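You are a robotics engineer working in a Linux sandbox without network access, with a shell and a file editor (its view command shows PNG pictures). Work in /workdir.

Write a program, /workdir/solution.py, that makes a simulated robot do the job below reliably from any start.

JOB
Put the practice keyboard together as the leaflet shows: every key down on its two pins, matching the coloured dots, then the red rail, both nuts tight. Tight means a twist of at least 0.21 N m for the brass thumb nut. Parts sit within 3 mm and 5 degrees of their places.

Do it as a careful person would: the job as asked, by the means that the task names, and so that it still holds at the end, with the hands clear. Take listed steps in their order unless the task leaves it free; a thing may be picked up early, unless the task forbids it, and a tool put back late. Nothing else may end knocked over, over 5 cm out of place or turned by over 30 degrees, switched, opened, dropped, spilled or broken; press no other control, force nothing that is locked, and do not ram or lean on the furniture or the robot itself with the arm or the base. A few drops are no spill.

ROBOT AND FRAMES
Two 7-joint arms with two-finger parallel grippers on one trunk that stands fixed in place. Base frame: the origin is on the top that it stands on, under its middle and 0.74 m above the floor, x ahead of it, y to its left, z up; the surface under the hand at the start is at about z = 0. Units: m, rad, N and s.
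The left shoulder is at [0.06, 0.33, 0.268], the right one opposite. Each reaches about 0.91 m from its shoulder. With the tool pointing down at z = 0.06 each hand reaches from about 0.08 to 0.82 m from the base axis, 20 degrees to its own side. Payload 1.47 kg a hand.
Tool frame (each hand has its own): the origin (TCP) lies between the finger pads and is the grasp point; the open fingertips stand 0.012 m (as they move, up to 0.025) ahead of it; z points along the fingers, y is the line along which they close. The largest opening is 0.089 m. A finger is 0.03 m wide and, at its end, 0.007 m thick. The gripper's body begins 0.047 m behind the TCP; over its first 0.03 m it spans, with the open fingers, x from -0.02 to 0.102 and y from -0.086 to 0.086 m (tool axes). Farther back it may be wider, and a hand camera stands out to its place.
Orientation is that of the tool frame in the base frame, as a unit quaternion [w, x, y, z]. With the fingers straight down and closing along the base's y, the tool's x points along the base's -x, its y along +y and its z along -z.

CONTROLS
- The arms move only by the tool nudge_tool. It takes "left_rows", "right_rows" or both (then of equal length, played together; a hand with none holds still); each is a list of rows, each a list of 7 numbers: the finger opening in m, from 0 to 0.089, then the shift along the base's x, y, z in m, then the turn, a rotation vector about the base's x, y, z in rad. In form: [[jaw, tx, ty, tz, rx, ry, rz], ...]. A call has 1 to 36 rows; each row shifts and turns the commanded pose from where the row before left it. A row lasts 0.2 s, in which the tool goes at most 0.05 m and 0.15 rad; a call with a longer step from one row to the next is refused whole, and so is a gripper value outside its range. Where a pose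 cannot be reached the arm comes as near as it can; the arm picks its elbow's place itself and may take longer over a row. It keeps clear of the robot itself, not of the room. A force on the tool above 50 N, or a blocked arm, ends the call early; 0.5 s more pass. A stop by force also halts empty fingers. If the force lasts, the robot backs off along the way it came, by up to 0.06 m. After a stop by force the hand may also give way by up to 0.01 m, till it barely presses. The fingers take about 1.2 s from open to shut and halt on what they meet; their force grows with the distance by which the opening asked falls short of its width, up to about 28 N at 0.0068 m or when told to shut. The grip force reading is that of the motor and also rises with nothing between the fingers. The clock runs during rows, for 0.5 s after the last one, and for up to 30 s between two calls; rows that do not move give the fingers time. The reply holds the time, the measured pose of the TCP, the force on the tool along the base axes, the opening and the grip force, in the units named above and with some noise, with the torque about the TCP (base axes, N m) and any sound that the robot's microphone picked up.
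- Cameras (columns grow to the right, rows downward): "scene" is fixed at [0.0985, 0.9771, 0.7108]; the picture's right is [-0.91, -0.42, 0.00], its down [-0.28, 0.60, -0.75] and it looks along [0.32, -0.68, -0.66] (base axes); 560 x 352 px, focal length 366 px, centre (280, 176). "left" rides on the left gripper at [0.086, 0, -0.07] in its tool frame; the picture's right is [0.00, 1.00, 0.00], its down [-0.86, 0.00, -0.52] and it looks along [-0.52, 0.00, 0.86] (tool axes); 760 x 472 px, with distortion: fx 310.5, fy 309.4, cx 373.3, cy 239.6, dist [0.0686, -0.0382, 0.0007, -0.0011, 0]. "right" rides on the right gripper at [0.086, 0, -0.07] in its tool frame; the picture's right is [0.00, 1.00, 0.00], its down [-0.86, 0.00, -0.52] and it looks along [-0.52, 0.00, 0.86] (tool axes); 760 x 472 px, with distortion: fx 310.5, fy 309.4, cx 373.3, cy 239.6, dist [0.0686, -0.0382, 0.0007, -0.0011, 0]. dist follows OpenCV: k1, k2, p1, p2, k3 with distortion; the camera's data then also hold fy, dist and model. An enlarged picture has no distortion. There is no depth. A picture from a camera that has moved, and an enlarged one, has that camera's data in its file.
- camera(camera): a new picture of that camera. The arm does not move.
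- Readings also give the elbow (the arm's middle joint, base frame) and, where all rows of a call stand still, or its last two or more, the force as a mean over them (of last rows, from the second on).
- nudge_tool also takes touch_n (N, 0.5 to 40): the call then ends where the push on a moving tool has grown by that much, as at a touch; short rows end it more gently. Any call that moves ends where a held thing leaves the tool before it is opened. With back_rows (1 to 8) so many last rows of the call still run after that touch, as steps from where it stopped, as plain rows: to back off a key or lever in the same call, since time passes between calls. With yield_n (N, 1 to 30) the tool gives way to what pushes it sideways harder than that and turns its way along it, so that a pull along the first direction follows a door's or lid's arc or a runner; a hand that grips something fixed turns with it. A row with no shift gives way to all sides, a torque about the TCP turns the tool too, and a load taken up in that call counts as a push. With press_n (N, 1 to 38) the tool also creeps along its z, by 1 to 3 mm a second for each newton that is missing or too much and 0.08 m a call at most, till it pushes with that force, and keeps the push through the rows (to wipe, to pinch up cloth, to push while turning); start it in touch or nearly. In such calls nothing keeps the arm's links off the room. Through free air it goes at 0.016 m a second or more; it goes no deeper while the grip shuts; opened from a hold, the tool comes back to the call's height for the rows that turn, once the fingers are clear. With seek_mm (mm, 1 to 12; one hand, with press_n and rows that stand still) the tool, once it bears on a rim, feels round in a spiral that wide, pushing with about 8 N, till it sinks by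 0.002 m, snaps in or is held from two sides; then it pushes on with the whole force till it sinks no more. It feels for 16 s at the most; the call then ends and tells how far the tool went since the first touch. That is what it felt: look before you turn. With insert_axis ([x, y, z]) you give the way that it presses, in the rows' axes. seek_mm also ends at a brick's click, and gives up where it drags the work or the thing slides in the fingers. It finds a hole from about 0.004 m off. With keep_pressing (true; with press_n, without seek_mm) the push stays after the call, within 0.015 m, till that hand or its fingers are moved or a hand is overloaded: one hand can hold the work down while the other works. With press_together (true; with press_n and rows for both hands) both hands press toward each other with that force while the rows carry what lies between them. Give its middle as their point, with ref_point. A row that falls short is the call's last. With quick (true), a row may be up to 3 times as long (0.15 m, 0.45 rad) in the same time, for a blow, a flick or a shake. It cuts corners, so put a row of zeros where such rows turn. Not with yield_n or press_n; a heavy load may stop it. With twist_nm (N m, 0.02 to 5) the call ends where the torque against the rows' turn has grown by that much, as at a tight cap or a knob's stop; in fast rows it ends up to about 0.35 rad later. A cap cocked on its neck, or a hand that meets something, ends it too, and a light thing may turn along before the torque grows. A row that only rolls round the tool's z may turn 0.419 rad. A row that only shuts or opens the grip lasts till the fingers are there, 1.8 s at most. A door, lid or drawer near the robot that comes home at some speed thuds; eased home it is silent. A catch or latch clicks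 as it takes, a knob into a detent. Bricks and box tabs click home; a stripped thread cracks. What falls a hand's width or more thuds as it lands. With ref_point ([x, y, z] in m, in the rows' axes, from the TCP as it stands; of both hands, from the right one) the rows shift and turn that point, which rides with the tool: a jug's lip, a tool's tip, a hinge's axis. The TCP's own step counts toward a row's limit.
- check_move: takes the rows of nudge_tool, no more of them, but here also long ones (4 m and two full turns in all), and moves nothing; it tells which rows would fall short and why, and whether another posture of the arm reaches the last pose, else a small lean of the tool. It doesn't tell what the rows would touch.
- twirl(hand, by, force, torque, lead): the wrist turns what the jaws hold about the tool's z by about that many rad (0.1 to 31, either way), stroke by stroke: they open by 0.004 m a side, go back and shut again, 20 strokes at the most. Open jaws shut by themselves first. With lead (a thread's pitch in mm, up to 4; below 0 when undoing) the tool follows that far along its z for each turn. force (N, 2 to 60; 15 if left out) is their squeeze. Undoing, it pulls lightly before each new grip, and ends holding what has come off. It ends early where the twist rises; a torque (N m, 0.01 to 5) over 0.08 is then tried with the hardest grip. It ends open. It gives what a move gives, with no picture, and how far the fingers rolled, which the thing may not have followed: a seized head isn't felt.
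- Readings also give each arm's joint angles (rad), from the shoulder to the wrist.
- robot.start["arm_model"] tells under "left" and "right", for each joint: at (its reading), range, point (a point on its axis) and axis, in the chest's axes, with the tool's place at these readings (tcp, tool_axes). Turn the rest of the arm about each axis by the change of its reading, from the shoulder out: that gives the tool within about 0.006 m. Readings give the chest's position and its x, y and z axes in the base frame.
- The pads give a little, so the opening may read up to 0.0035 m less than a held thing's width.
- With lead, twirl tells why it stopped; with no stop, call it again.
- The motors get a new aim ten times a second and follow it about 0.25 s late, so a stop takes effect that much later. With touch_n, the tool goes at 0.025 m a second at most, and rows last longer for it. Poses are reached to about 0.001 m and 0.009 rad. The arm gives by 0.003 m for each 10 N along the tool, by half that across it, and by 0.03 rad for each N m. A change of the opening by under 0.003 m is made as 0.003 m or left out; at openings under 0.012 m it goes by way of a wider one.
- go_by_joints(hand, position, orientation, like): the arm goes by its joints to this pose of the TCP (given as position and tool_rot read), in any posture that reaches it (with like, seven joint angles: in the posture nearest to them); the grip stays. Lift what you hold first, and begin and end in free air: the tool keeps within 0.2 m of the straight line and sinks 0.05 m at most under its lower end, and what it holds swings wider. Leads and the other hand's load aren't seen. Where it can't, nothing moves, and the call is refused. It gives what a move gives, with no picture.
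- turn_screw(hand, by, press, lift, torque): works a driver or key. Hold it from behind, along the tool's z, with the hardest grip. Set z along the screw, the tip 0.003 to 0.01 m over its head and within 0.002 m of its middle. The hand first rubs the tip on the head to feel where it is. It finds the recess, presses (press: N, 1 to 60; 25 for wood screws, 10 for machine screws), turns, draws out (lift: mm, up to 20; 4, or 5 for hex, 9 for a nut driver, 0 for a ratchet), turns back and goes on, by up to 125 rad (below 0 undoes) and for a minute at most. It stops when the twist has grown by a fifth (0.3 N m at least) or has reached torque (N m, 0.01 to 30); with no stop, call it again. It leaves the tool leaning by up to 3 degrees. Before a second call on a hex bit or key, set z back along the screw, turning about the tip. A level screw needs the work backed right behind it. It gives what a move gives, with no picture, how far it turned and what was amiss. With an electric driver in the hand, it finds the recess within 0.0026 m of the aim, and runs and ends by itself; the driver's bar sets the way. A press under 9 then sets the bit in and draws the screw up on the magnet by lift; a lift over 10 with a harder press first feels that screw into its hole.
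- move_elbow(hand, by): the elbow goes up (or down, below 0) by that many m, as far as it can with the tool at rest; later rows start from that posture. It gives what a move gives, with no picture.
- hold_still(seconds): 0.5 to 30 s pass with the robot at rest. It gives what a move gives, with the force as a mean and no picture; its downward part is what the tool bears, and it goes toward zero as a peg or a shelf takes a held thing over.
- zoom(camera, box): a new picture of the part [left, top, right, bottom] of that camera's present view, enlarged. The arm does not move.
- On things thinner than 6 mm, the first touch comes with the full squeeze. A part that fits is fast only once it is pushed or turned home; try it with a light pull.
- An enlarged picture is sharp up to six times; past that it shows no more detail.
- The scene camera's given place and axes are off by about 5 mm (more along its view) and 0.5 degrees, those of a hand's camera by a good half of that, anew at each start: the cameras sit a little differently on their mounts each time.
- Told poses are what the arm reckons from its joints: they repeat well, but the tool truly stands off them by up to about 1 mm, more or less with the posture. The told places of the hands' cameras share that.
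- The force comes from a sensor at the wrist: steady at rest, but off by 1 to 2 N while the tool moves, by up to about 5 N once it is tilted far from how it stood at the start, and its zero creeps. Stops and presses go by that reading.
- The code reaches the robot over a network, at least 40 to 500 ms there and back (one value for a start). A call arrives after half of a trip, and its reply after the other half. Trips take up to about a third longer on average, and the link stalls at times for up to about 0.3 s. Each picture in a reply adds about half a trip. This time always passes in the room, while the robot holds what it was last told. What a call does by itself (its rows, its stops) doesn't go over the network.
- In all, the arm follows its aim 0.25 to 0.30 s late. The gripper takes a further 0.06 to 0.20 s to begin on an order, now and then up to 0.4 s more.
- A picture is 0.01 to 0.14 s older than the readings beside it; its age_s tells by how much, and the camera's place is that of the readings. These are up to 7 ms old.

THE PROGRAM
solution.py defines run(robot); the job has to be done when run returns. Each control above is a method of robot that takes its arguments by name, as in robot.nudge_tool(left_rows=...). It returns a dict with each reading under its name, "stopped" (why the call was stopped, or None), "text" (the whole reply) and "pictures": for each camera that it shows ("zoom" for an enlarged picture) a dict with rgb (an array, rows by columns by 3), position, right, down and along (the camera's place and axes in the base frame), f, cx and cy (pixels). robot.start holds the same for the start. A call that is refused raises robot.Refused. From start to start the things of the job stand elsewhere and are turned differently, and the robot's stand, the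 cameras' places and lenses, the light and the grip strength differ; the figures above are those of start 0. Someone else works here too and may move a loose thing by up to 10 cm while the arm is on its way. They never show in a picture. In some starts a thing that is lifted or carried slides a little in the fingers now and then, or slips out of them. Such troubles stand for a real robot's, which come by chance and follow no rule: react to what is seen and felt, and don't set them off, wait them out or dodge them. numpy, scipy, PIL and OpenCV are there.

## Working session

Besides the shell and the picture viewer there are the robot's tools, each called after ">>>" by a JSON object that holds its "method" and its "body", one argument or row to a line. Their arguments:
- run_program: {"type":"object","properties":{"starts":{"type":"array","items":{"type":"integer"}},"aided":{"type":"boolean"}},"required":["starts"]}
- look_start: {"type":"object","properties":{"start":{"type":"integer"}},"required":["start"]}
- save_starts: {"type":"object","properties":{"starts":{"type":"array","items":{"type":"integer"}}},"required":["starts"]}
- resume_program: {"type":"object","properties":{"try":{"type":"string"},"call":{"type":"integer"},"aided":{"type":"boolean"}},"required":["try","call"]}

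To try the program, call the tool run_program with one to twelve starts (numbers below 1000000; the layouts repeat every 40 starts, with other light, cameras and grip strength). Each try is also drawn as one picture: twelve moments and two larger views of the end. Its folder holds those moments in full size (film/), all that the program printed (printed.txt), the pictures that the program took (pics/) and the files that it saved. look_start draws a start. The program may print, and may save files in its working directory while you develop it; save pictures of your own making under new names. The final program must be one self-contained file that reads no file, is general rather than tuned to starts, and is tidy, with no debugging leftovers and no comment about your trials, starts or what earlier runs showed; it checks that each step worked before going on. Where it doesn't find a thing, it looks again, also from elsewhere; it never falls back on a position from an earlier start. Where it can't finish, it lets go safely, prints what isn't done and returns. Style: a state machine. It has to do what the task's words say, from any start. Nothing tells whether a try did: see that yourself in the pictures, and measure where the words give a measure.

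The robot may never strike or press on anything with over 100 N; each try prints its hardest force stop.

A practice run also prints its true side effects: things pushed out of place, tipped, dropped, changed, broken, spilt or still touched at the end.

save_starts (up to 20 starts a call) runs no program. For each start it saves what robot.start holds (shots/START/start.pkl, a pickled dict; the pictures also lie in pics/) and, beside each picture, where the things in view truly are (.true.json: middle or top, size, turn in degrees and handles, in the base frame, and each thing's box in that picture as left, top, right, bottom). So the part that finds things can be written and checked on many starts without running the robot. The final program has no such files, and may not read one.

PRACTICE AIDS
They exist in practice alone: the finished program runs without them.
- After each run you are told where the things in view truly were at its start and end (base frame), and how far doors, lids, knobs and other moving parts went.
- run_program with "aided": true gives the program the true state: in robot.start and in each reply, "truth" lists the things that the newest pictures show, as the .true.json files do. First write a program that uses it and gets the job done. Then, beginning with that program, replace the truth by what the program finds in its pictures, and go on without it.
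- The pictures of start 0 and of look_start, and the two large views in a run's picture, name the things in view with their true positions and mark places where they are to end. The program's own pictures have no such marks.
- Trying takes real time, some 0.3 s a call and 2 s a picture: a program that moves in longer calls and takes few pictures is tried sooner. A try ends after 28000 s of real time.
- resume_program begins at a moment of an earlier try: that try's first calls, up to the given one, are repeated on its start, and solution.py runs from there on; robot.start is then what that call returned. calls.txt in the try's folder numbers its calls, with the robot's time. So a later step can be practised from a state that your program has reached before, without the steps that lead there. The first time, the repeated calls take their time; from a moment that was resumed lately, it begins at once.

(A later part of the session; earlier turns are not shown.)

>>> {"method": "run_program", "body": {
  "starts": [126,127,128,130,132,133,134,135,136,138,140,141],
  "aided": true
}}

```text
start 126: the program ran to its end; ended at 1217 s after 618 calls; force stops 0; side effects: none; picture: runs/047_start126/film.png
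truly, at the start (base frame, m): key frame middle [0.477, 0.037, 0.042], turned -90.0 degrees; white c key middle [0.499, -0.215, 0.011], turned -94.0 degrees; white d key middle [0.371, 0.521, 0.011], turned -88.0 degrees; white e key middle [0.388, -0.11, 0.011], turned -89.0 degrees; white f key middle [0.497, -0.34, 0.011], turned -96.0 degrees; white g key middle [0.389, 0.193, 0.011], turned -90.0 degrees; white a key middle [0.116, 0.018, 0.011], turned -172.0 degrees; white b key middle [0.39, 0.451, 0.011], turned -90.0 degrees; white top c key middle [0.389, 0.365, 0.011], turned -92.0 degrees; black key middle [0.385, 0.245, 0.017], turned -81.0 degrees; black key middle [0.395, 0.321, 0.017], turned -93.0 degrees; black key middle [0.416, 0.408, 0.017], turned -90.0 degrees; black key middle [0.38, -0.148, 0.017], turned -89.0 degrees; black key middle [0.422, -0.279, 0.017], turned -93.0 degrees; key stop rail middle [0.184, 0.122, 0.007], turned -91.0 degrees; brass thumb nut middle [0.243, 0.237, 0.008], turned 171.0 degrees
truly, at the end (base frame, m): key frame middle [0.477, 0.037, 0.042], turned -90.0 degrees; white c key middle [0.483, 0.12, 0.042], turned -89.0 degrees; white d key middle [0.482, 0.096, 0.042], turned -89.0 degrees; white e key middle [0.483, 0.073, 0.042], turned -90.0 degrees; white f key middle [0.482, 0.049, 0.042], turned -90.0 degrees; white g key middle [0.483, 0.026, 0.042], turned -89.0 degrees; white a key middle [0.483, 0.002, 0.042], turned -90.0 degrees; white b key middle [0.483, -0.021, 0.042], turned -89.0 degrees; white top c key middle [0.483, -0.045, 0.042], turned -90.0 degrees; black key middle [0.508, 0.111, 0.048], turned -89.0 degrees; black key middle [0.508, 0.083, 0.048], turned -89.0 degrees; black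 key middle [0.507, 0.041, 0.048], turned -90.0 degrees; black key middle [0.508, 0.014, 0.048], turned -89.0 degrees; black key middle [0.508, -0.013, 0.048], turned -90.0 degrees; key stop rail middle [0.557, 0.039, 0.064], turned -90.0 degrees; brass thumb nut middle [0.558, -0.066, 0.079], turned 141.0 degrees
fitted 16 {'orie': 1, 'cali': 1, 'surv': 1, 'choo': 18, 'loca': 17, 'gras': 17, 'carr': 16, 'lowe': 16, 'rele': 16, 'insp': 16, 'shif': 1, 'tigh': 2, 'fini': 1} grip 22.7 real 1581 cpu 74

start 127: the program ran to its end; ended at 1294 s after 596 calls; force stops 0; side effects: none; picture: runs/047_start127/film.png
truly, at the start (base frame, m): key frame middle [0.381, -0.097, 0.042], turned -91.0 degrees; white c key middle [0.41, -0.39, 0.011], turned -91.0 degrees; white d key middle [0.385, 0.121, 0.011], turned -91.0 degrees; white e key middle [0.42, -0.265, 0.011], turned -89.0 degrees; white f key middle [0.384, -0.517, 0.011], turned 80.0 degrees; white g key middle [0.39, 0.044, 0.011], turned -90.0 degrees; white a key middle [0.39, -0.35, 0.011], turned -90.0 degrees; white b key middle [0.331, 0.309, 0.011], turned 89.0 degrees; white top c key middle [0.386, 0.232, 0.011], turned -100.0 degrees; black key middle [0.416, 0.087, 0.017], turned -90.0 degrees; black key middle [0.399, 0.167, 0.017], turned -93.0 degrees; black key middle [0.371, 0.395, 0.017], turned -98.0 degrees; black key middle [0.412, -0.31, 0.017], turned -92.0 degrees; black key middle [0.444, -0.436, 0.017], turned -92.0 degrees; brass thumb nut middle [0.183, -0.171, 0.008], turned -148.0 degrees; leaflet middle [0.639, 0.245, 0.133], turned -90.0 degrees
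truly, at the end (base frame, m): key frame middle [0.381, -0.098, 0.042], turned -91.0 degrees; white c key middle [0.387, -0.015, 0.042], turned -91.0 degrees; white d key middle [0.386, -0.039, 0.042], turned -91.0 degrees; white e key middle [0.386, -0.062, 0.042], turned -91.0 degrees; white f key middle [0.386, -0.086, 0.042], turned -91.0 degrees; white g key middle [0.385, -0.109, 0.042], turned -91.0 degrees; white a key middle [0.385, -0.133, 0.042], turned -91.0 degrees; white b key middle [0.386, -0.157, 0.042], turned -91.0 degrees; white top c key middle [0.385, -0.18, 0.042], turned -91.0 degrees; black key middle [0.411, -0.095, 0.048], turned -91.0 degrees; black key middle [0.411, -0.121, 0.048], turned -90.0 degrees; black key middle [0.411, -0.149, 0.048], turned -91.0 degrees; black key middle [0.412, -0.025, 0.048], turned -91.0 degrees; black key middle [0.412, -0.053, 0.048], turned -91.0 degrees; key stop rail middle [0.461, -0.098, 0.064], turned 89.0 degrees; brass thumb nut middle [0.459, -0.203, 0.079], turned 153.0 degrees
fitted 16 {'orie': 1, 'cali': 1, 'surv': 1, 'choo': 17, 'loca': 16, 'gras': 16, 'carr': 16, 'lowe': 16, 'rele': 16, 'insp': 16, 'tigh': 2, 'fini': 1} grip 28.7 real 1716 cpu 81

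start 128: the program ran to its end; ended at 1348 s after 635 calls; force stops 0; side effects: none; picture: runs/047_start128/film.png
truly, at the start (base frame, m): key frame middle [0.417, -0.112, 0.042], turned -92.0 degrees; white c key middle [0.307, -0.397, 0.011], turned -89.0 degrees; white d key middle [0.373, 0.129, 0.011], turned -93.0 degrees; white e key middle [0.409, -0.26, 0.011], turned -91.0 degrees; white f key middle [0.481, -0.576, 0.011], turned 78.0 degrees; white g key middle [0.384, 0.041, 0.011], turned -93.0 degrees; white a key middle [0.386, -0.347, 0.011], turned -88.0 degrees; white b key middle [0.373, 0.316, 0.011], turned -89.0 degrees; white top c key middle [0.387, 0.197, 0.011], turned -81.0 degrees; black key middle [0.416, 0.087, 0.017], turned -90.0 degrees; black key middle [0.112, 0.14, 0.017], turned 152.0 degrees; black key middle [0.416, 0.258, 0.017], turned -90.0 degrees; black key middle [0.415, -0.307, 0.017], turned -90.0 degrees; black key middle [0.412, -0.472, 0.017], turned -70.0 degrees; key stop rail middle [0.202, -0.189, 0.007], turned -86.0 degrees; brass thumb nut middle [0.125, -0.053, 0.008], turned 67.0 degrees
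truly, at the end (base frame, m): key frame middle [0.417, -0.112, 0.042], turned -92.0 degrees; white c key middle [0.425, -0.03, 0.042], turned -92.0 degrees; white d key middle [0.424, -0.054, 0.042], turned -92.0 degrees; white e key middle [0.424, -0.077, 0.042], turned -92.0 degrees; white f key middle [0.424, -0.101, 0.042], turned -92.0 degrees; white g key middle [0.422, -0.124, 0.042], turned -92.0 degrees; white a key middle [0.422, -0.148, 0.042], turned -92.0 degrees; white b key middle [0.422, -0.171, 0.042], turned -92.0 degrees; white top c key middle [0.421, -0.194, 0.042], turned -92.0 degrees; black key middle [0.447, -0.137, 0.048], turned -92.0 degrees; black key middle [0.45, -0.068, 0.048], turned -91.0 degrees; black key middle [0.447, -0.163, 0.048], turned -92.0 degrees; black key middle [0.45, -0.041, 0.048], turned -92.0 degrees; black key middle [0.448, -0.11, 0.048], turned -92.0 degrees; key stop rail middle [0.498, -0.114, 0.064], turned 88.0 degrees; brass thumb nut middle [0.5, -0.011, 0.079], turned -85.0 degrees
fitted 16 {'orie': 1, 'cali': 1, 'surv': 1, 'choo': 20, 'loca': 19, 'gras': 18, 'carr': 16, 'lowe': 16, 'rele': 16, 'insp': 16, 'tigh': 2, 'shif': 1, 'fini': 1} grip 28.9 real 1699 cpu 82

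start 130: the program ran to its end; ended at 1342 s after 634 calls; force stops 0; side effects: none; picture: runs/047_start130/film.png
truly, at the start (base frame, m): key frame middle [0.413, -0.062, 0.042], turned -94.0 degrees; white c key middle [0.323, -0.352, 0.011], turned -84.0 degrees; white d key middle [0.356, 0.185, 0.011], turned -92.0 degrees; white e key middle [0.39, -0.214, 0.011], turned -90.0 degrees; white f key middle [0.511, -0.513, 0.011], turned 80.0 degrees; white g key middle [0.374, 0.096, 0.011], turned -89.0 degrees; white a key middle [0.38, -0.291, 0.011], turned -90.0 degrees; white b key middle [0.372, 0.399, 0.011], turned -88.0 degrees; white top c key middle [0.367, 0.273, 0.011], turned -91.0 degrees; black key middle [0.416, 0.137, 0.017], turned -90.0 degrees; black key middle [0.411, 0.233, 0.017], turned -91.0 degrees; black key middle [0.36, 0.346, 0.017], turned -96.0 degrees; black key middle [0.431, -0.253, 0.017], turned -90.0 degrees; black key middle [0.291, -0.422, 0.017], turned 86.0 degrees; key stop rail middle [0.186, -0.035, 0.007], turned -90.0 degrees; brass thumb nut middle [0.12, 0.078, 0.008], turned 20.0 degrees
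truly, at the end (base frame, m): key frame middle [0.413, -0.062, 0.042], turned -94.0 degrees; white c key middle [0.425, 0.02, 0.042], turned -94.0 degrees; white d key middle [0.423, -0.004, 0.042], turned -94.0 degrees; white e key middle [0.421, -0.027, 0.042], turned -94.0 degrees; white f key middle [0.419, -0.05, 0.042], turned -94.0 degrees; white g key middle [0.418, -0.073, 0.042], turned -94.0 degrees; white a key middle [0.417, -0.097, 0.042], turned -94.0 degrees; white b key middle [0.414, -0.121, 0.042], turned -94.0 degrees; white top c key middle [0.413, -0.144, 0.042], turned -94.0 degrees; black key middle [0.45, 0.009, 0.048], turned -94.0 degrees; black key middle [0.444, -0.06, 0.048], turned -94.0 degrees; black key middle [0.44, -0.114, 0.048], turned -94.0 degrees; black key middle [0.447, -0.019, 0.048], turned -94.0 degrees; black key middle [0.442, -0.088, 0.048], turned -94.0 degrees; key stop rail middle [0.493, -0.067, 0.064], turned -94.0 degrees; brass thumb nut middle [0.5, 0.036, 0.079], turned -15.0 degrees
fitted 16 {'orie': 1, 'cali': 1, 'surv': 1, 'choo': 19, 'loca': 18, 'gras': 18, 'carr': 16, 'lowe': 16, 'rele': 16, 'insp': 16, 'shif': 2, 'tigh': 2, 'fini': 1} grip 28.9 real 1704 cpu 83

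start 132: the program ran to its end; ended at 1671 s after 710 calls; force stops 0; side effects: none; picture: runs/047_start132/film.png
truly, at the start (base frame, m): key frame middle [0.371, -0.104, 0.042], turned -88.0 degrees; white c key middle [0.368, -0.423, 0.011], turned -93.0 degrees; white d key middle [0.39, 0.13, 0.011], turned -90.0 degrees; white e key middle [0.465, -0.262, 0.011], turned -94.0 degrees; white f key middle [0.194, -0.548, 0.011], turned -95.0 degrees; white g key middle [0.378, 0.05, 0.011], turned -91.0 degrees; white a key middle [0.351, -0.371, 0.011], turned -88.0 degrees; white b key middle [0.379, 0.343, 0.011], turned -101.0 degrees; white top c key middle [0.39, 0.215, 0.011], turned -90.0 degrees; black key middle [0.132, 0.125, 0.017], turned -96.0 degrees; black key middle [0.416, 0.173, 0.017], turned -90.0 degrees; black key middle [0.391, 0.267, 0.017], turned -91.0 degrees; black key middle [0.424, -0.319, 0.017], turned -95.0 degrees; black key middle [0.287, -0.481, 0.017], turned -89.0 degrees; key stop rail middle [0.141, -0.069, 0.007], turned -83.0 degrees; brass thumb nut middle [0.154, 0.22, 0.008], turned -37.0 degrees
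truly, at the end (base frame, m): key frame middle [0.371, -0.104, 0.042], turned -88.0 degrees; white c key middle [0.373, -0.022, 0.042], turned -87.0 degrees; white d key middle [0.375, -0.046, 0.042], turned -88.0 degrees; white e key middle [0.373, -0.069, 0.042], turned -88.0 degrees; white f key middle [0.374, -0.092, 0.042], turned -88.0 degrees; white g key middle [0.377, -0.116, 0.042], turned -88.0 degrees; white a key middle [0.376, -0.14, 0.042], turned -88.0 degrees; white b key middle [0.378, -0.163, 0.042], turned -88.0 degrees; white top c key middle [0.38, -0.186, 0.042], turned -87.0 degrees; black key middle [0.366, -0.308, 0.017], turned -118.0 degrees; black key middle [0.416, 0.173, 0.017], turned -90.0 degrees; black key middle [0.391, 0.267, 0.017], turned -91.0 degrees; black key middle [0.399, -0.03, 0.048], turned -88.0 degrees; black key middle [0.336, 0.069, 0.017], turned -88.0 degrees; key stop rail middle [0.141, -0.069, 0.007], turned -83.0 degrees; brass thumb nut middle [0.154, 0.22, 0.008], turned -37.0 degrees
Not done: black key 1
Not done: black key 2
Not done: black key 3
Not done: black key 4
Not done: black key 5
Not done: red rail
Not done: thumb nut 1
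Not done: thumb nut 2
fitted 8 {'orie': 1, 'cali': 1, 'surv': 2, 'choo': 36, 'loca': 14, 'gras': 22, 'hunt': 12, 'carr': 23, 'lowe': 23, 'rele': 8, 'insp': 8, 'reco': 1, 'shif': 3, 'fini': 1} grip 21.0 real 1646 cpu 234

start 133: the program ran to its end; ended at 1360 s after 647 calls; force stops 0; side effects: none; picture: runs/047_start133/film.png
truly, at the start (base frame, m): key frame middle [0.34, -0.011, 0.042], turned -86.0 degrees; white c key middle [0.344, -0.298, 0.011], turned -88.0 degrees; white d key middle [0.323, 0.232, 0.011], turned -88.0 degrees; white e key middle [0.338, -0.173, 0.011], turned -90.0 degrees; white f key middle [0.34, -0.384, 0.011], turned -90.0 degrees; white g key middle [0.34, 0.144, 0.011], turned -90.0 degrees; white a key middle [0.381, -0.247, 0.011], turned -88.0 degrees; white b key middle [0.307, 0.468, 0.011], turned -115.0 degrees; white top c key middle [0.284, 0.316, 0.011], turned 91.0 degrees; black key middle [0.245, 0.194, 0.017], turned -91.0 degrees; black key middle [0.354, 0.274, 0.017], turned -88.0 degrees; black key middle [0.366, 0.358, 0.017], turned -90.0 degrees; black key middle [0.366, -0.207, 0.017], turned -90.0 degrees; black key middle [0.391, -0.346, 0.017], turned -93.0 degrees; key stop rail middle [0.078, -0.165, 0.007], turned -57.0 degrees; brass thumb nut middle [0.101, -0.034, 0.008], turned 93.0 degrees
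truly, at the end (base frame, m): key frame middle [0.341, -0.011, 0.042], turned -86.0 degrees; white c key middle [0.34, 0.071, 0.042], turned -86.0 degrees; white d key middle [0.342, 0.048, 0.042], turned -86.0 degrees; white e key middle [0.343, 0.024, 0.042], turned -86.0 degrees; white f key middle [0.345, 0.001, 0.042], turned -86.0 degrees; white g key middle [0.347, -0.022, 0.042], turned -86.0 degrees; white a key middle [0.349, -0.046, 0.042], turned -86.0 degrees; white b key middle [0.351, -0.069, 0.042], turned -86.0 degrees; white top c key middle [0.352, -0.093, 0.042], turned -86.0 degrees; black key middle [0.375, -0.059, 0.048], turned -86.0 degrees; black key middle [0.365, 0.064, 0.048], turned -86.0 degrees; black key middle [0.368, 0.035, 0.048], turned -86.0 degrees; black key middle [0.371, -0.005, 0.048], turned -86.0 degrees; black key middle [0.374, -0.032, 0.048], turned -86.0 degrees; key stop rail middle [0.421, -0.006, 0.064], turned 94.0 degrees; brass thumb nut middle [0.428, -0.109, 0.079], turned 113.0 degrees
fitted 16 {'orie': 1, 'cali': 1, 'surv': 1, 'choo': 20, 'loca': 19, 'gras': 19, 'carr': 16, 'lowe': 16, 'rele': 16, 'insp': 16, 'shif': 2, 'tigh': 2, 'fini': 1} grip 26.8 real 1721 cpu 100

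start 134: the program ran to its end; ended at 1318 s after 636 calls; force stops 0; side effects: none; picture: runs/047_start134/film.png
truly, at the start (base frame, m): key frame middle [0.38, -0.01, 0.042], turned -85.0 degrees; white c key middle [0.322, -0.296, 0.011], turned -92.0 degrees; white d key middle [0.327, 0.228, 0.011], turned -86.0 degrees; white e key middle [0.344, -0.164, 0.011], turned -90.0 degrees; white f key middle [0.338, -0.444, 0.011], turned 99.0 degrees; white g key middle [0.323, 0.155, 0.011], turned -90.0 degrees; white a key middle [0.338, -0.25, 0.011], turned -90.0 degrees; white b key middle [0.238, 0.425, 0.011], turned -86.0 degrees; white top c key middle [0.34, 0.315, 0.011], turned -90.0 degrees; black key middle [0.366, 0.187, 0.017], turned -90.0 degrees; black key middle [0.366, 0.273, 0.017], turned -90.0 degrees; black key middle [0.354, 0.368, 0.017], turned -84.0 degrees; black key middle [0.369, -0.197, 0.017], turned -90.0 degrees; black key middle [0.334, -0.351, 0.017], turned -92.0 degrees; key stop rail middle [0.172, -0.01, 0.007], turned -95.0 degrees; brass thumb nut middle [0.083, -0.145, 0.008], turned 23.0 degrees
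truly, at the end (base frame, m): key frame middle [0.379, -0.01, 0.042], turned -85.0 degrees; white c key middle [0.378, 0.073, 0.042], turned -85.0 degrees; white d key middle [0.38, 0.049, 0.042], turned -85.0 degrees; white e key middle [0.382, 0.026, 0.042], turned -84.0 degrees; white f key middle [0.383, 0.002, 0.042], turned -85.0 degrees; white g key middle [0.386, -0.021, 0.042], turned -85.0 degrees; white a key middle [0.387, -0.044, 0.042], turned -85.0 degrees; white b key middle [0.391, -0.068, 0.042], turned -85.0 degrees; white top c key middle [0.392, -0.091, 0.042], turned -85.0 degrees; black key middle [0.403, 0.066, 0.048], turned -85.0 degrees; black key middle [0.407, 0.038, 0.048], turned -85.0 degrees; black key middle [0.414, -0.057, 0.048], turned -85.0 degrees; black key middle [0.409, -0.004, 0.048], turned -85.0 degrees; black key middle [0.412, -0.03, 0.048], turned -85.0 degrees; key stop rail middle [0.459, -0.002, 0.064], turned -85.0 degrees; brass thumb nut middle [0.449, 0.101, 0.079], turned -77.0 degrees
fitted 16 {'orie': 1, 'cali': 1, 'surv': 1, 'choo': 21, 'loca': 20, 'gras': 19, 'carr': 16, 'lowe': 16, 'rele': 16, 'insp': 17, 'reco': 1, 'tigh': 2, 'shif': 1, 'fini': 1} grip 25.7 real 1707 cpu 98

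start 135: the program ran to its end; ended at 1629 s after 782 calls; force stops 0; side effects: none; picture: runs/047_start135/film.png
truly, at the start (base frame, m): key frame middle [0.448, 0.134, 0.042], turned -91.0 degrees; white c key middle [0.361, -0.145, 0.011], turned -90.0 degrees; white d key middle [0.313, 0.382, 0.011], turned -91.0 degrees; white e key middle [0.387, -0.014, 0.011], turned -88.0 degrees; white f key middle [0.471, -0.258, 0.011], turned -90.0 degrees; white g key middle [0.393, 0.297, 0.011], turned -91.0 degrees; white a key middle [0.357, -0.093, 0.011], turned -91.0 degrees; white b key middle [0.371, 0.554, 0.011], turned -88.0 degrees; white top c key middle [0.381, 0.497, 0.011], turned -84.0 degrees; black key middle [0.422, 0.342, 0.017], turned -90.0 degrees; black key middle [0.4, 0.437, 0.017], turned -84.0 degrees; black key middle [0.366, 0.638, 0.017], turned -100.0 degrees; black key middle [0.415, -0.057, 0.017], turned -90.0 degrees; black key middle [0.483, -0.19, 0.017], turned -86.0 degrees; key stop rail middle [0.255, 0.145, 0.007], turned -88.0 degrees; brass thumb nut middle [0.165, 0.104, 0.008], turned 39.0 degrees
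truly, at the end (base frame, m): key frame middle [0.448, 0.134, 0.042], turned -91.0 degrees; white c key middle [0.456, 0.216, 0.042], turned -91.0 degrees; white d key middle [0.455, 0.192, 0.042], turned -91.0 degrees; white e key middle [0.454, 0.169, 0.042], turned -91.0 degrees; white f key middle [0.453, 0.146, 0.042], turned -91.0 degrees; white g key middle [0.454, 0.122, 0.042], turned -91.0 degrees; white a key middle [0.453, 0.098, 0.042], turned -91.0 degrees; white b key middle [0.452, 0.075, 0.042], turned -91.0 degrees; white top c key middle [0.451, 0.051, 0.042], turned -91.0 degrees; black key middle [0.48, 0.206, 0.048], turned -91.0 degrees; black key middle [0.48, 0.178, 0.048], turned -91.0 degrees; black key middle [0.479, 0.11, 0.048], turned -91.0 degrees; black key middle [0.479, 0.136, 0.048], turned -92.0 degrees; black key middle [0.478, 0.083, 0.048], turned -91.0 degrees; key stop rail middle [0.529, 0.133, 0.064], turned -91.0 degrees; brass thumb nut middle [0.53, 0.236, 0.079], turned 30.0 degrees
fitted 16 {'orie': 1, 'cali': 1, 'surv': 2, 'choo': 26, 'loca': 21, 'gras': 20, 'carr': 25, 'lowe': 23, 'rele': 16, 'insp': 16, 'reco': 4, 'hunt': 3, 'shif': 1, 'tigh': 2, 'fini': 1} grip 28.7 real 1997 cpu 115

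start 136: the program ran to its end; ended at 1443 s after 672 calls; force stops 0; side effects: none; picture: runs/047_start136/film.png
truly, at the start (base frame, m): key frame middle [0.414, 0.094, 0.042], turned -86.0 degrees; white c key middle [0.472, -0.22, 0.011], turned -94.0 degrees; white d key middle [0.39, 0.33, 0.011], turned -90.0 degrees; white e key middle [0.411, -0.076, 0.011], turned 91.0 degrees; white f key middle [0.433, -0.285, 0.011], turned -92.0 degrees; white g key middle [0.209, 0.427, 0.011], turned -96.0 degrees; white a key middle [0.481, -0.159, 0.011], turned -85.0 degrees; white b key middle [0.369, 0.5, 0.011], turned -90.0 degrees; white top c key middle [0.161, 0.16, 0.011], turned -2.0 degrees; black key middle [0.383, 0.252, 0.017], turned -90.0 degrees; black key middle [0.416, 0.365, 0.017], turned -88.0 degrees; black key middle [0.383, 0.583, 0.017], turned -87.0 degrees; black key middle [0.218, -0.188, 0.017], turned -15.0 degrees; black key middle [0.522, -0.365, 0.017], turned 77.0 degrees; key stop rail middle [0.224, 0.099, 0.007], turned -87.0 degrees; brass thumb nut middle [0.224, 0.282, 0.008], turned -68.0 degrees
truly, at the end (base frame, m): key frame middle [0.414, 0.094, 0.042], turned -86.0 degrees; white c key middle [0.414, 0.177, 0.042], turned -86.0 degrees; white d key middle [0.416, 0.154, 0.042], turned -86.0 degrees; white e key middle [0.418, 0.13, 0.042], turned -86.0 degrees; white f key middle [0.418, 0.106, 0.042], turned -86.0 degrees; white g key middle [0.421, 0.083, 0.042], turned -86.0 degrees; white a key middle [0.422, 0.059, 0.042], turned -86.0 degrees; white b key middle [0.424, 0.036, 0.042], turned -86.0 degrees; white top c key middle [0.426, 0.013, 0.042], turned -86.0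 degrees; black key middle [0.442, 0.141, 0.048], turned -86.0 degrees; black key middle [0.44, 0.169, 0.048], turned -86.0 degrees; black key middle [0.445, 0.1, 0.048], turned -86.0 degrees; black key middle [0.448, 0.046, 0.048], turned -86.0 degrees; black key middle [0.447, 0.073, 0.048], turned -86.0 degrees; key stop rail middle [0.493, 0.101, 0.064], turned -86.0 degrees; brass thumb nut middle [0.501, -0.004, 0.079], turned -26.0 degrees
fitted 16 {'orie': 1, 'cali': 1, 'surv': 1, 'choo': 19, 'loca': 18, 'gras': 18, 'carr': 17, 'lowe': 16, 'rele': 16, 'insp': 16, 'shif': 1, 'tigh': 3, 'reco': 1, 'fini': 1} grip 24.8 real 1845 cpu 77

start 138: the program ran to its end; ended at 1014 s after 408 calls; force stops 0; side effects: none; picture: runs/047_start138/film.png
truly, at the start (base frame, m): key frame middle [0.416, -0.133, 0.042], turned -74.0 degrees; white c key middle [0.302, -0.406, 0.011], turned -89.0 degrees; white d key middle [0.374, 0.139, 0.011], turned -91.0 degrees; white e key middle [0.222, -0.568, 0.011], turned -86.0 degrees; white f key middle [0.347, -0.484, 0.011], turned -89.0 degrees; white g key middle [0.39, 0.044, 0.011], turned -90.0 degrees; white a key middle [0.371, -0.355, 0.011], turned -87.0 degrees; white b key middle [0.312, 0.372, 0.011], turned 64.0 degrees; white top c key middle [0.39, 0.215, 0.011], turned -90.0 degrees; black key middle [0.381, 0.086, 0.017], turned -92.0 degrees; black key middle [0.42, 0.175, 0.017], turned 89.0 degrees; black key middle [0.412, 0.266, 0.017], turned -86.0 degrees; black key middle [0.445, -0.311, 0.017], turned -90.0 degrees; black key middle [0.416, -0.441, 0.017], turned -90.0 degrees; key stop rail middle [0.121, 0.105, 0.007], turned 88.0 degrees; brass thumb nut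 middle [0.166, -0.057, 0.008], turned 41.0 degrees
truly, at the end (base frame, m): key frame middle [0.416, -0.133, 0.042], turned -74.0 degrees; white c key middle [0.399, -0.052, 0.042], turned -74.0 degrees; white d key middle [0.374, 0.139, 0.011], turned -91.0 degrees; white e key middle [0.222, -0.568, 0.011], turned -86.0 degrees; white f key middle [0.347, -0.484, 0.011], turned -89.0 degrees; white g key middle [0.39, 0.044, 0.011], turned -90.0 degrees; white a key middle [0.371, -0.355, 0.011], turned -87.0 degrees; white b key middle [0.312, 0.372, 0.011], turned 64.0 degrees; white top c key middle [0.39, 0.215, 0.011], turned -90.0 degrees; black key middle [0.381, 0.086, 0.017], turned -92.0 degrees; black key middle [0.42, 0.175, 0.017], turned 89.0 degrees; black key middle [0.412, 0.266, 0.017], turned -86.0 degrees; black key middle [0.445, -0.311, 0.017], turned -90.0 degrees; black key middle [0.416, -0.441, 0.017], turned -90.0 degrees; key stop rail middle [0.121, 0.105, 0.007], turned 88.0 degrees; brass thumb nut middle [0.166, -0.057, 0.008], turned 41.0 degrees
Not done: white key D
Not done: white key E
Not done: white key F
Not done: white key G
Not done: white key A
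Not done: white key B
Not done: white key top C
Not done: black key 1
Not done: black key 2
Not done: black key 3
Not done: black key 4
Not done: black key 5
Not done: red rail
Not done: thumb nut 1
Not done: thumb nut 2
fitted 1 {'orie': 1, 'cali': 1, 'surv': 3, 'choo': 31, 'hunt': 15, 'loca': 3, 'gras': 11, 'carr': 1, 'lowe': 1, 'rele': 1, 'insp': 1, 'fini': 1} grip 28.0 real 1073 cpu 289

start 140: the program ran to its end; ended at 1501 s after 660 calls; force stops 0; side effects: none; picture: runs/047_start140/film.png
truly, at the start (base frame, m): key frame middle [0.397, 0.094, 0.042], turned -87.0 degrees; white c key middle [0.372, -0.196, 0.011], turned -90.0 degrees; white d key middle [0.39, 0.33, 0.011], turned -90.0 degrees; white e key middle [0.461, -0.064, 0.011], turned -88.0 degrees; white f key middle [0.39, -0.321, 0.011], turned 94.0 degrees; white g key middle [0.39, 0.244, 0.011], turned -90.0 degrees; white a key middle [0.33, -0.148, 0.011], turned -89.0 degrees; white b key middle [0.239, 0.564, 0.011], turned 77.0 degrees; white top c key middle [0.377, 0.415, 0.011], turned -91.0 degrees; black key middle [0.417, 0.287, 0.017], turned -87.0 degrees; black key middle [0.387, 0.367, 0.017], turned -91.0 degrees; black key middle [0.422, 0.48, 0.017], turned -87.0 degrees; black key middle [0.383, -0.108, 0.017], turned -87.0 degrees; black key middle [0.438, -0.244, 0.017], turned -95.0 degrees; key stop rail middle [0.209, 0.093, 0.007], turned -91.0 degrees; brass thumb nut middle [0.161, 0.244, 0.008], turned -15.0 degrees
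truly, at the end (base frame, m): key frame middle [0.397, 0.094, 0.042], turned -87.0 degrees; white c key middle [0.399, 0.177, 0.042], turned -87.0 degrees; white d key middle [0.399, 0.153, 0.042], turned -87.0 degrees; white e key middle [0.401, 0.13, 0.042], turned -87.0 degrees; white f key middle [0.402, 0.106, 0.042], turned -87.0 degrees; white g key middle [0.404, 0.083, 0.042], turned -87.0 degrees; white a key middle [0.405, 0.059, 0.042], turned -87.0 degrees; white b key middle [0.406, 0.036, 0.042], turned -87.0 degrees; white top c key middle [0.407, 0.012, 0.042], turned -87.0 degrees; black key middle [0.424, 0.169, 0.048], turned -87.0 degrees; black key middle [0.425, 0.14, 0.048], turned -87.0 degrees; black key middle [0.427, 0.099, 0.048], turned -87.0 degrees; black key middle [0.43, 0.072, 0.048], turned -87.0 degrees; black key middle [0.431, 0.046, 0.048], turned -87.0 degrees; key stop rail middle [0.477, 0.098, 0.064], turned -87.0 degrees; brass thumb nut middle [0.482, -0.006, 0.079], turned -156.0 degrees
fitted 16 {'orie': 1, 'cali': 1, 'surv': 1, 'choo': 21, 'loca': 20, 'gras': 19, 'carr': 17, 'lowe': 17, 'rele': 16, 'insp': 16, 'shif': 2, 'tigh': 2, 'fini': 1} grip 28.7 real 1837 cpu 104

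start 141: the program ran to its end; ended at 1500 s after 622 calls; force stops 0; side effects: none; picture: runs/047_start141/film.png
truly, at the start (base frame, m): key frame middle [0.4, 0.19, 0.042], turned -91.0 degrees; white c key middle [0.403, -0.093, 0.011], turned -91.0 degrees; white d key middle [0.391, 0.434, 0.011], turned -91.0 degrees; white e key middle [0.42, 0.037, 0.011], turned -87.0 degrees; white f key middle [0.193, -0.18, 0.011], turned -88.0 degrees; white g key middle [0.318, 0.346, 0.011], turned -86.0 degrees; white a key middle [0.432, -0.047, 0.011], turned -90.0 degrees; white b key middle [0.236, 0.685, 0.011], turned -56.0 degrees; white top c key middle [0.39, 0.515, 0.011], turned -90.0 degrees; black key middle [0.416, 0.387, 0.017], turned -90.0 degrees; black key middle [0.416, 0.473, 0.017], turned -90.0 degrees; black key middle [0.415, 0.564, 0.017], turned -93.0 degrees; black key middle [0.401, -0.008, 0.017], turned -89.0 degrees; black key middle [0.436, -0.131, 0.017], turned -92.0 degrees; key stop rail middle [0.209, 0.19, 0.007], turned -87.0 degrees; brass thumb nut middle [0.185, 0.41, 0.008], turned 169.0 degrees
truly, at the end (base frame, m): key frame middle [0.4, 0.19, 0.042], turned -91.0 degrees; white c key middle [0.407, 0.273, 0.042], turned -91.0 degrees; white d key middle [0.406, 0.249, 0.042], turned -91.0 degrees; white e key middle [0.407, 0.225, 0.042], turned -91.0 degrees; white f key middle [0.406, 0.202, 0.042], turned -91.0 degrees; white g key middle [0.406, 0.178, 0.042], turned -91.0 degrees; white a key middle [0.405, 0.155, 0.042], turned -91.0 degrees; white b key middle [0.405, 0.132, 0.042], turned -91.0 degrees; white top c key middle [0.404, 0.108, 0.042], turned -91.0 degrees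; black key middle [0.433, 0.263, 0.048], turned -91.0 degrees; black key middle [0.432, 0.234, 0.048], turned -91.0 degrees; black key middle [0.431, 0.193, 0.048], turned -91.0 degrees; black key middle [0.431, 0.166, 0.048], turned -91.0 degrees; black key middle [0.43, 0.139, 0.048], turned -91.0 degrees; key stop rail middle [0.481, 0.19, 0.064], turned -91.0 degrees; brass thumb nut middle [0.478, 0.085, 0.079], turned 119.0 degrees
fitted 16 {'orie': 1, 'cali': 1, 'surv': 1, 'choo': 18, 'loca': 17, 'gras': 17, 'carr': 16, 'lowe': 16, 'rele': 16, 'insp': 16, 'tigh': 2, 'shif': 1, 'fini': 1} grip 28.8 real 1914 cpu 83
```

```bash
cd /workdir; grep -v '~ check' runs/047_start138/log.txt | cut -c1-260 | head -120
```

```text
orient call 0 t 0 white key C left elbow z 0.5549 [ 0.8  0.1  0.1  1.7 -0.   1.3 -2.3]
      ~ joints [ 0.6 -0.6 -0.2  2.2 -0.1  1.6 -2.5]
      ~ joints [ 0.4 -0.9 -0.8  2.  -0.6  1.8 -2.2]
      ~ joints [ 0.4 -0.9 -0.8  2.  -0.6  1.8 -2.2]
calibrate call 21 t 37.4 white key C right elbow z 0.515 [ 2.6 -0.5 -1.8  1.3 -0.3  1.9 -2.4]
      ~ joints [ 0.6 -0.6 -0.2  2.2 -0.1  1.6 -2.5]
      ~ joints [ 0.4 -0.9 -0.8  2.  -0.6  1.8 -2.2]
    p9 detect dots 
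    p10 detect dots [414.8 -124.0 -0.3 | 2 -2 289] 0.52 128 0.35
    p11 detect dots 
    p12 detect dots 
    p13 detect dots 
    p14 detect dots 
    p15 detect dots 
    mount [-2.73  1.1  -6.98 -4.13 -2.43  7.93] [413.0 -132.4 0.3 | 1 1 273] 0.8641155798516205 7
      ~ joints [ 0.5 -0.6 -0.1  2.2 -0.1  1.6  0.4]
      ~ joints [ 0.4 -0.9 -0.8  2.  -0.6  1.8 -2.2]
    p16 detect dots [412.9 -133.3 0.6 | -1 4 270] 0.62 128 0.71
    p17 detect dots [413.1 -132.2 0.7 | 1 4 273] 0.71 128 0.94
    p18 detect dots [413.1 -133.7 1.6 | -3 9 270] 0.94 128 0.94
    p19 detect dots [413.9 -134.8 0.5 | -3 3 269] 0.80 106 0.92
    p20 detect dots 
    p21 detect dots 
    p22 detect dots 
    mount [ 0.56 -0.65  2.89 -0.6  -2.98  0.77] [414.0 -133.5 1.1 | -1 1 268] 0.8087761674718197 7
survey call 58 t 99.5 white key C right elbow z 0.553 [ 1.  -0.4 -0.5  2.7 -0.4  0.5  0.2]
      ~ joints [ 0.4 -0.9 -0.8  2.  -0.6  1.8 -2.2]
    p32 anyhow B [209. 571.  19.] [136.   3. 101.] 0.32 241
    black 0.414 0.268 4 1.00 0.98 ; nut 0.165 -0.057 0 1.00 0.98 ; A 0.380 -0.357 3 1.00 0.97 ; F 0.356 -0.479 1 1.00 0.97 ; C 0.310 -0.401 1 1.00 0.97 ; D 0.384 0.139 -1 1.00 0.97 ; top C 0.400 0.217 0 1.00 0.97 ; G 0.399 0.046 -0 0.99 0.97 ; black 0.447 -0.3
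    missing {'B': 1} astray []
choose call 81 t 144.7 white key C left elbow z 0.4731 [ 1.  -0.9 -1.2  1.7 -0.5  1.9 -1.8]
hunt call 81 t 144.7 white key C left elbow z 0.4731 [ 1.  -0.9 -1.2  1.7 -0.5  1.9 -1.8]
      ~ joints [ 0.5 -0.6 -0.1  2.2 -0.1  1.6 -2.2]
    p36 anyhow B [151. 664.  13.] [ -81.    1. -116.] 0.23 305
      ~ joints [ 0.4 -0.6 -0.1  2.2 -0.1  1.6  1.9]
    p40 anyhow B [125. 718.   9.] [ -67.    3. -103.] 0.17 426
    missing {'B': 1} astray []
choose call 102 t 200.3 white key C left elbow z 0.3429 [ 0.4 -1.4 -1.   2.3 -0.9  1.8 -1.2]
      ~ joints [ 0.4 -0.9 -0.8  2.  -0.6  1.8 -2.2]
    plan C right cost 0.55 open 0.0199 w 0.0129 along 0.038 roll 0 q 0 left 0  [ 348. -400.   37.] [ 1. -0.  0.] 
locate call 106 t 214.6 white key C right elbow z 0.486 [ 0.4 -0.9 -0.8  2.  -0.6  1.8 -2.2]
    p41 detect C [311.3 -399.7 -0.2 | 0 -1 13] 1.00 141 0.74
    plan C right cost 0.55 open 0.0199 w 0.0129 along 0.038 roll 0 q 0 left 0  [ 349. -399.   37.] [ 1. -0.  0.] 
grasp call 108 t 220.9 white key C right elbow z 0.5249 [-0.6 -0.7  0.5  2.7  0.   1.1  1.9]
    p42 fit C [-0.8 -1.4 0.0 | -0 -0 -4] sh 1.00 e 1.00 n 90 col 0.68
    F [ 0.  -0.1  0.8] [-0.01 -0.2  -0.01] w 0.0128 held [0.0 0.0 0.0 | 0 0 0]  CARRY
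carry call 114 t 240.7 white key C right elbow z 0.5208 [ 1.  -0.6 -1.4  2.8 -1.   0.7 -2.7]
    p43 search C [1.0 1.5 -0.1 | -0 1 -3] sh 0.96 e 1.00 n 73 col 0.63
    p43 search dots [0.2 1.8 -0.7 | 0 -0 2] sh 0.91 e 0.82 n 105 col 0.01
    p43 fit frame [-0.4 -0.3 -0.4 | 0 -0 -0] sh 0.87 e 0.86 n 293 col 0.01
    F [ 0.2 -0.1 -0.7] [ 0.02  0.   -0.02] w 0.0128 held [1.0 1.5 -0.1 | -0 1 -3]  LOWER
lower call 117 t 245.2 white key C right elbow z 0.5358 [ 1.2  0.3 -0.7  1.9  0.3  1.4 -3. ]
    p44 search C [-0.3 0.1 0.0 | 0 -2 -0] sh 0.95 e 1.00 n 73 col 0.65
    p45 search C [0.2 -0.2 0.0 | 0 0 -1] sh 0.99 e 1.00 n 73 col 0.44
    F [ 0.   0.2 -0.9] [-0.04 -0.07 -0.02] w 0.0128 held [0.9 1.5 -0.0 | -0 -1 -4] short 0.6 RELEASE
release call 121 t 250.0 white key C right elbow z 0.539 [ 1.4  0.3 -0.7  2.3  0.3  0.6 -2.9]
inspect call 123 t 253.1 white key C right elbow z 0.551 [ 1.4  0.2 -0.8  2.2  0.1  0.7 -2.8]
    p46 search dots [0.1 0.3 0.0 | 0 0 1] sh 0.97 e 0.93 n 125 col 0.94
    p46 fit frame [-0.2 -0.2 -0.2 | 0 -0 -1] sh 0.91 e 0.89 n 338 col 0.94
    p46 fit C [0.4 0.1 0.8 | 1 -9 1] sh 0.99 e 1.00 n 117 col 0.81
    off [0.43 0.14] -0.6 1.9 CHOOSE
choose call 126 t 255.9 white key C right elbow z 0.5481 [ 0.8  0.2 -0.4  2.   0.1  1.4 -3.1]
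      ~ joints [ 0.4 -0.9 -0.8  2.  -0.6  1.8 -2.2]
    plan D left cost 0.61 open 0.0199 w 0.0129 along 0.038 roll 0 q 0 left 0  [422. 138.  37.] [-1. -0.  0.] 
locate call 130 t 265.3 white key D left elbow z 0.4861 [ 0.4 -0.9 -0.8  2.  -0.6  1.8 -2.2]
    p47 detect D 
    p48 detect D 
choose call 134 t 271.4 white key D left elbow z 0.5459 [ 1.4 -0.5 -0.8  2.   0.   1.5 -1.6]
hunt call 134 t 271.4 white key D left elbow z 0.5459 [ 1.4 -0.5 -0.8  2.   0.   1.5 -1.6]
    p52 anyhow D [386. -40.  35.] [ 19.  -9. 150.] 0.14 74
    p52 anyhow G [370. -42.  35.] [ 20. -10. 154.] 0.16 91
    p52 anyhow B [372. -37.  37.] [-164.    4. -162.] 0.14 128
    p52 anyhow top C [404. -35.  33.] [-159.   10. -146.] 0.08 58
    p52 anyhow black [419. -29.  42.] [-163.    2. -153.] 0.21 195
    missing {'D': 1, 'G': 1, 'B': 1, 'top C': 1, 'black': 3} astray []
choose call 142 t 283.1 white key D left elbow z 0.5592 [ 0.5 -0.4 -0.   2.3 -0.2  1.3  2.2]
survey call 142 t 283.1 white key D left elbow z 0.5592 [ 0.5 -0.4 -0.   2.3 -0.2  1.3  2.2]
      ~ joints [ 0.4 -0.9 -0.8  2.  -0.6  1.8 -2.2]
    p62 anyhow B [186. 593.  22.] [126.  -3. 115.] 0.25 268
    black 0.382 0.085 -2 1.00 0.98 ; black 0.414 0.268 4 1.00 0.98 ; E 0.231 -0.571 4 1.00 0.97 ; F 0.356 -0.478 1 1.00 0.97 ; A 0.380 -0.357 3 1.00 0.97 ; D 0.384 0.139 -1 1.00 0.97 ; top C 0.400 0.217 0 1.00 0.97 ; G 0.400 0.047 -0 1.00 0.97 ; black 0.418 0.
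    missing {'B': 1} astray []
choose call 165 t 343.1 white key D right elbow z 0.4551 [ 0.9 -1.  -1.   1.8 -0.5  1.9 -1.7]
hunt call 165 t 343.1 white key D right elbow z 0.4551 [ 0.9 -1.  -1.   1.8 -0.5  1.9 -1.7]
      ~ joints [ 0.4 -0.9 -0.8  2.  -0.6  1.8 -2.2]
    p66 anyhow B [ 98. 724.  22.] [ 122.   -4. -155.] 0.31 437
    missing {'B': 1} astray []
choose call 175 t 369.5 white key D left elbow z 0.5322 [-1.1 -0.7 -0.1  2.5 -0.2  1.3  1.7]
    plan D left cost 0.61 open 0.0199 w 0.0129 along 0.038 roll 0 q 0 left 0  [422. 138.  37.] [-1. -0.  0.] 
locate call 175 t 369.5 white key D left elbow z 0.5322 [-1.1 -0.7 -0.1  2.5 -0.2  1.3  1.7]
      ~ joints [ 0.4 -0.6 -0.1  2.2 -0.   1.6  1.6]
    p67 detect D 
    p68 detect D 
choose call 182 t 390.0 white key D left elbow z 0.5248 [ 1.8 -0.6 -1.   1.9 -0.2  1.7 -1.9]
hunt call 182 t 390.0 white key D left elbow z 0.5248 [ 1.8 -0.6 -1.   1.9 -0.2  1.7 -1.9]
    p72 anyhow D [388. -36.  37.] [-162.    5. -161.] 0.20 137
    p72 anyhow G [383. -39.  36.] [ 20. -11.  11.] 0.21 106
    p72 anyhow B [379. -45.  35.] [ 19. -10. 169.] 0.29 113
    p72 anyhow top C [380. -41.  35.] [  24.  -10. -162.] 0.12 109
    p72 anyhow black [415. -27.  45.] [-164.    0. -149.] 0.25 240
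    missing {'D': 1, 'G': 1, 'B': 1, 'top C': 1, 'black': 3} astray []
choose call 190 t 401.9 white key D left elbow z 0.5582 [ 0.8 -0.4 -0.2  2.3 -0.3  1.3  1.9]
survey call 190 t 401.9 white key D left elbow z 0.5582 [ 0.8 -0.4 -0.2  2.3 -0.3  1.3  1.9]
      ~ joints [ 0.4 -0.9 -0.8  2.  -0.6  1.8 -2.2]
    p82 anyhow B [209. 567.  18.] [133.  -2. 100.] 0.32 250
    p82 anyhow black [ 477. -238.   18.] [17. -0. 23.] 0.17 188
    A 0.380 -0.357 3 1.00 0.97 ; F 0.356 -0.479 1 1.00 0.97 ; D 0.384 0.139 -1 1.00 0.97 ; top C 0.400 0.218 0 1.00 0.97 ; black 0.382 0.086 -2 0.99 0.98 ; G 0.400 0.046 -0 1.00 0.97 ; black 0.446 -0.311 -0 0.98 0.98 ; E 0.231 -0.571 4 0.99 0.97 ; nut 0.165 -0
    missing {'B': 1, 'black': 1} astray []
choose call 213 t 460.9 white key D right elbow z 0.4732 [ 1.  -0.9 -1.2  1.7 -0.5  1.9 -1.8]
hunt call 213 t 460.9 white key D right elbow z 0.4732 [ 1.  -0.9 -1.2  1.7 -0.5  1.9 -1.8]
      ~ joints [ 0.5 -0.6 -0.1  2.2 -0.1  1.6 -2.3]
    p86 anyhow B [388. -33.  27.] [-159.   -6.  137.] 0.05 6
    p86 anyhow black [ 467. -240.   19.] [22.  1. 18.] 0.31 326
    p86 anyhow B [388. -33.  27.] [-159.   -6.  137.] 0.05 6
    missing {'B': 1} astray ['black']
choose call 223 t 500.8 white key D right elbow z 0.5659 [ 0.1 -0.2  0.1  2.1 -0.2  1.3  2.2]
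hunt call 223 t 500.8 white key D right elbow z 0.5659 [ 0.1 -0.2  0.1  2.1 -0.2  1.3  2.2]
      ~ joints [ 0.4 -0.9 -0.8  2.  -0.6  1.8 -2.2]
    p90 anyhow B [167. 623.  37.] [-141.  -10. -114.] 0.24 259
    missing {'B': 1} astray ['black']
choose call 235 t 535.3 white key D left elbow z 0.5248 [-1.1 -0.7  0.   2.5 -0.2  1.3  1.8]
```

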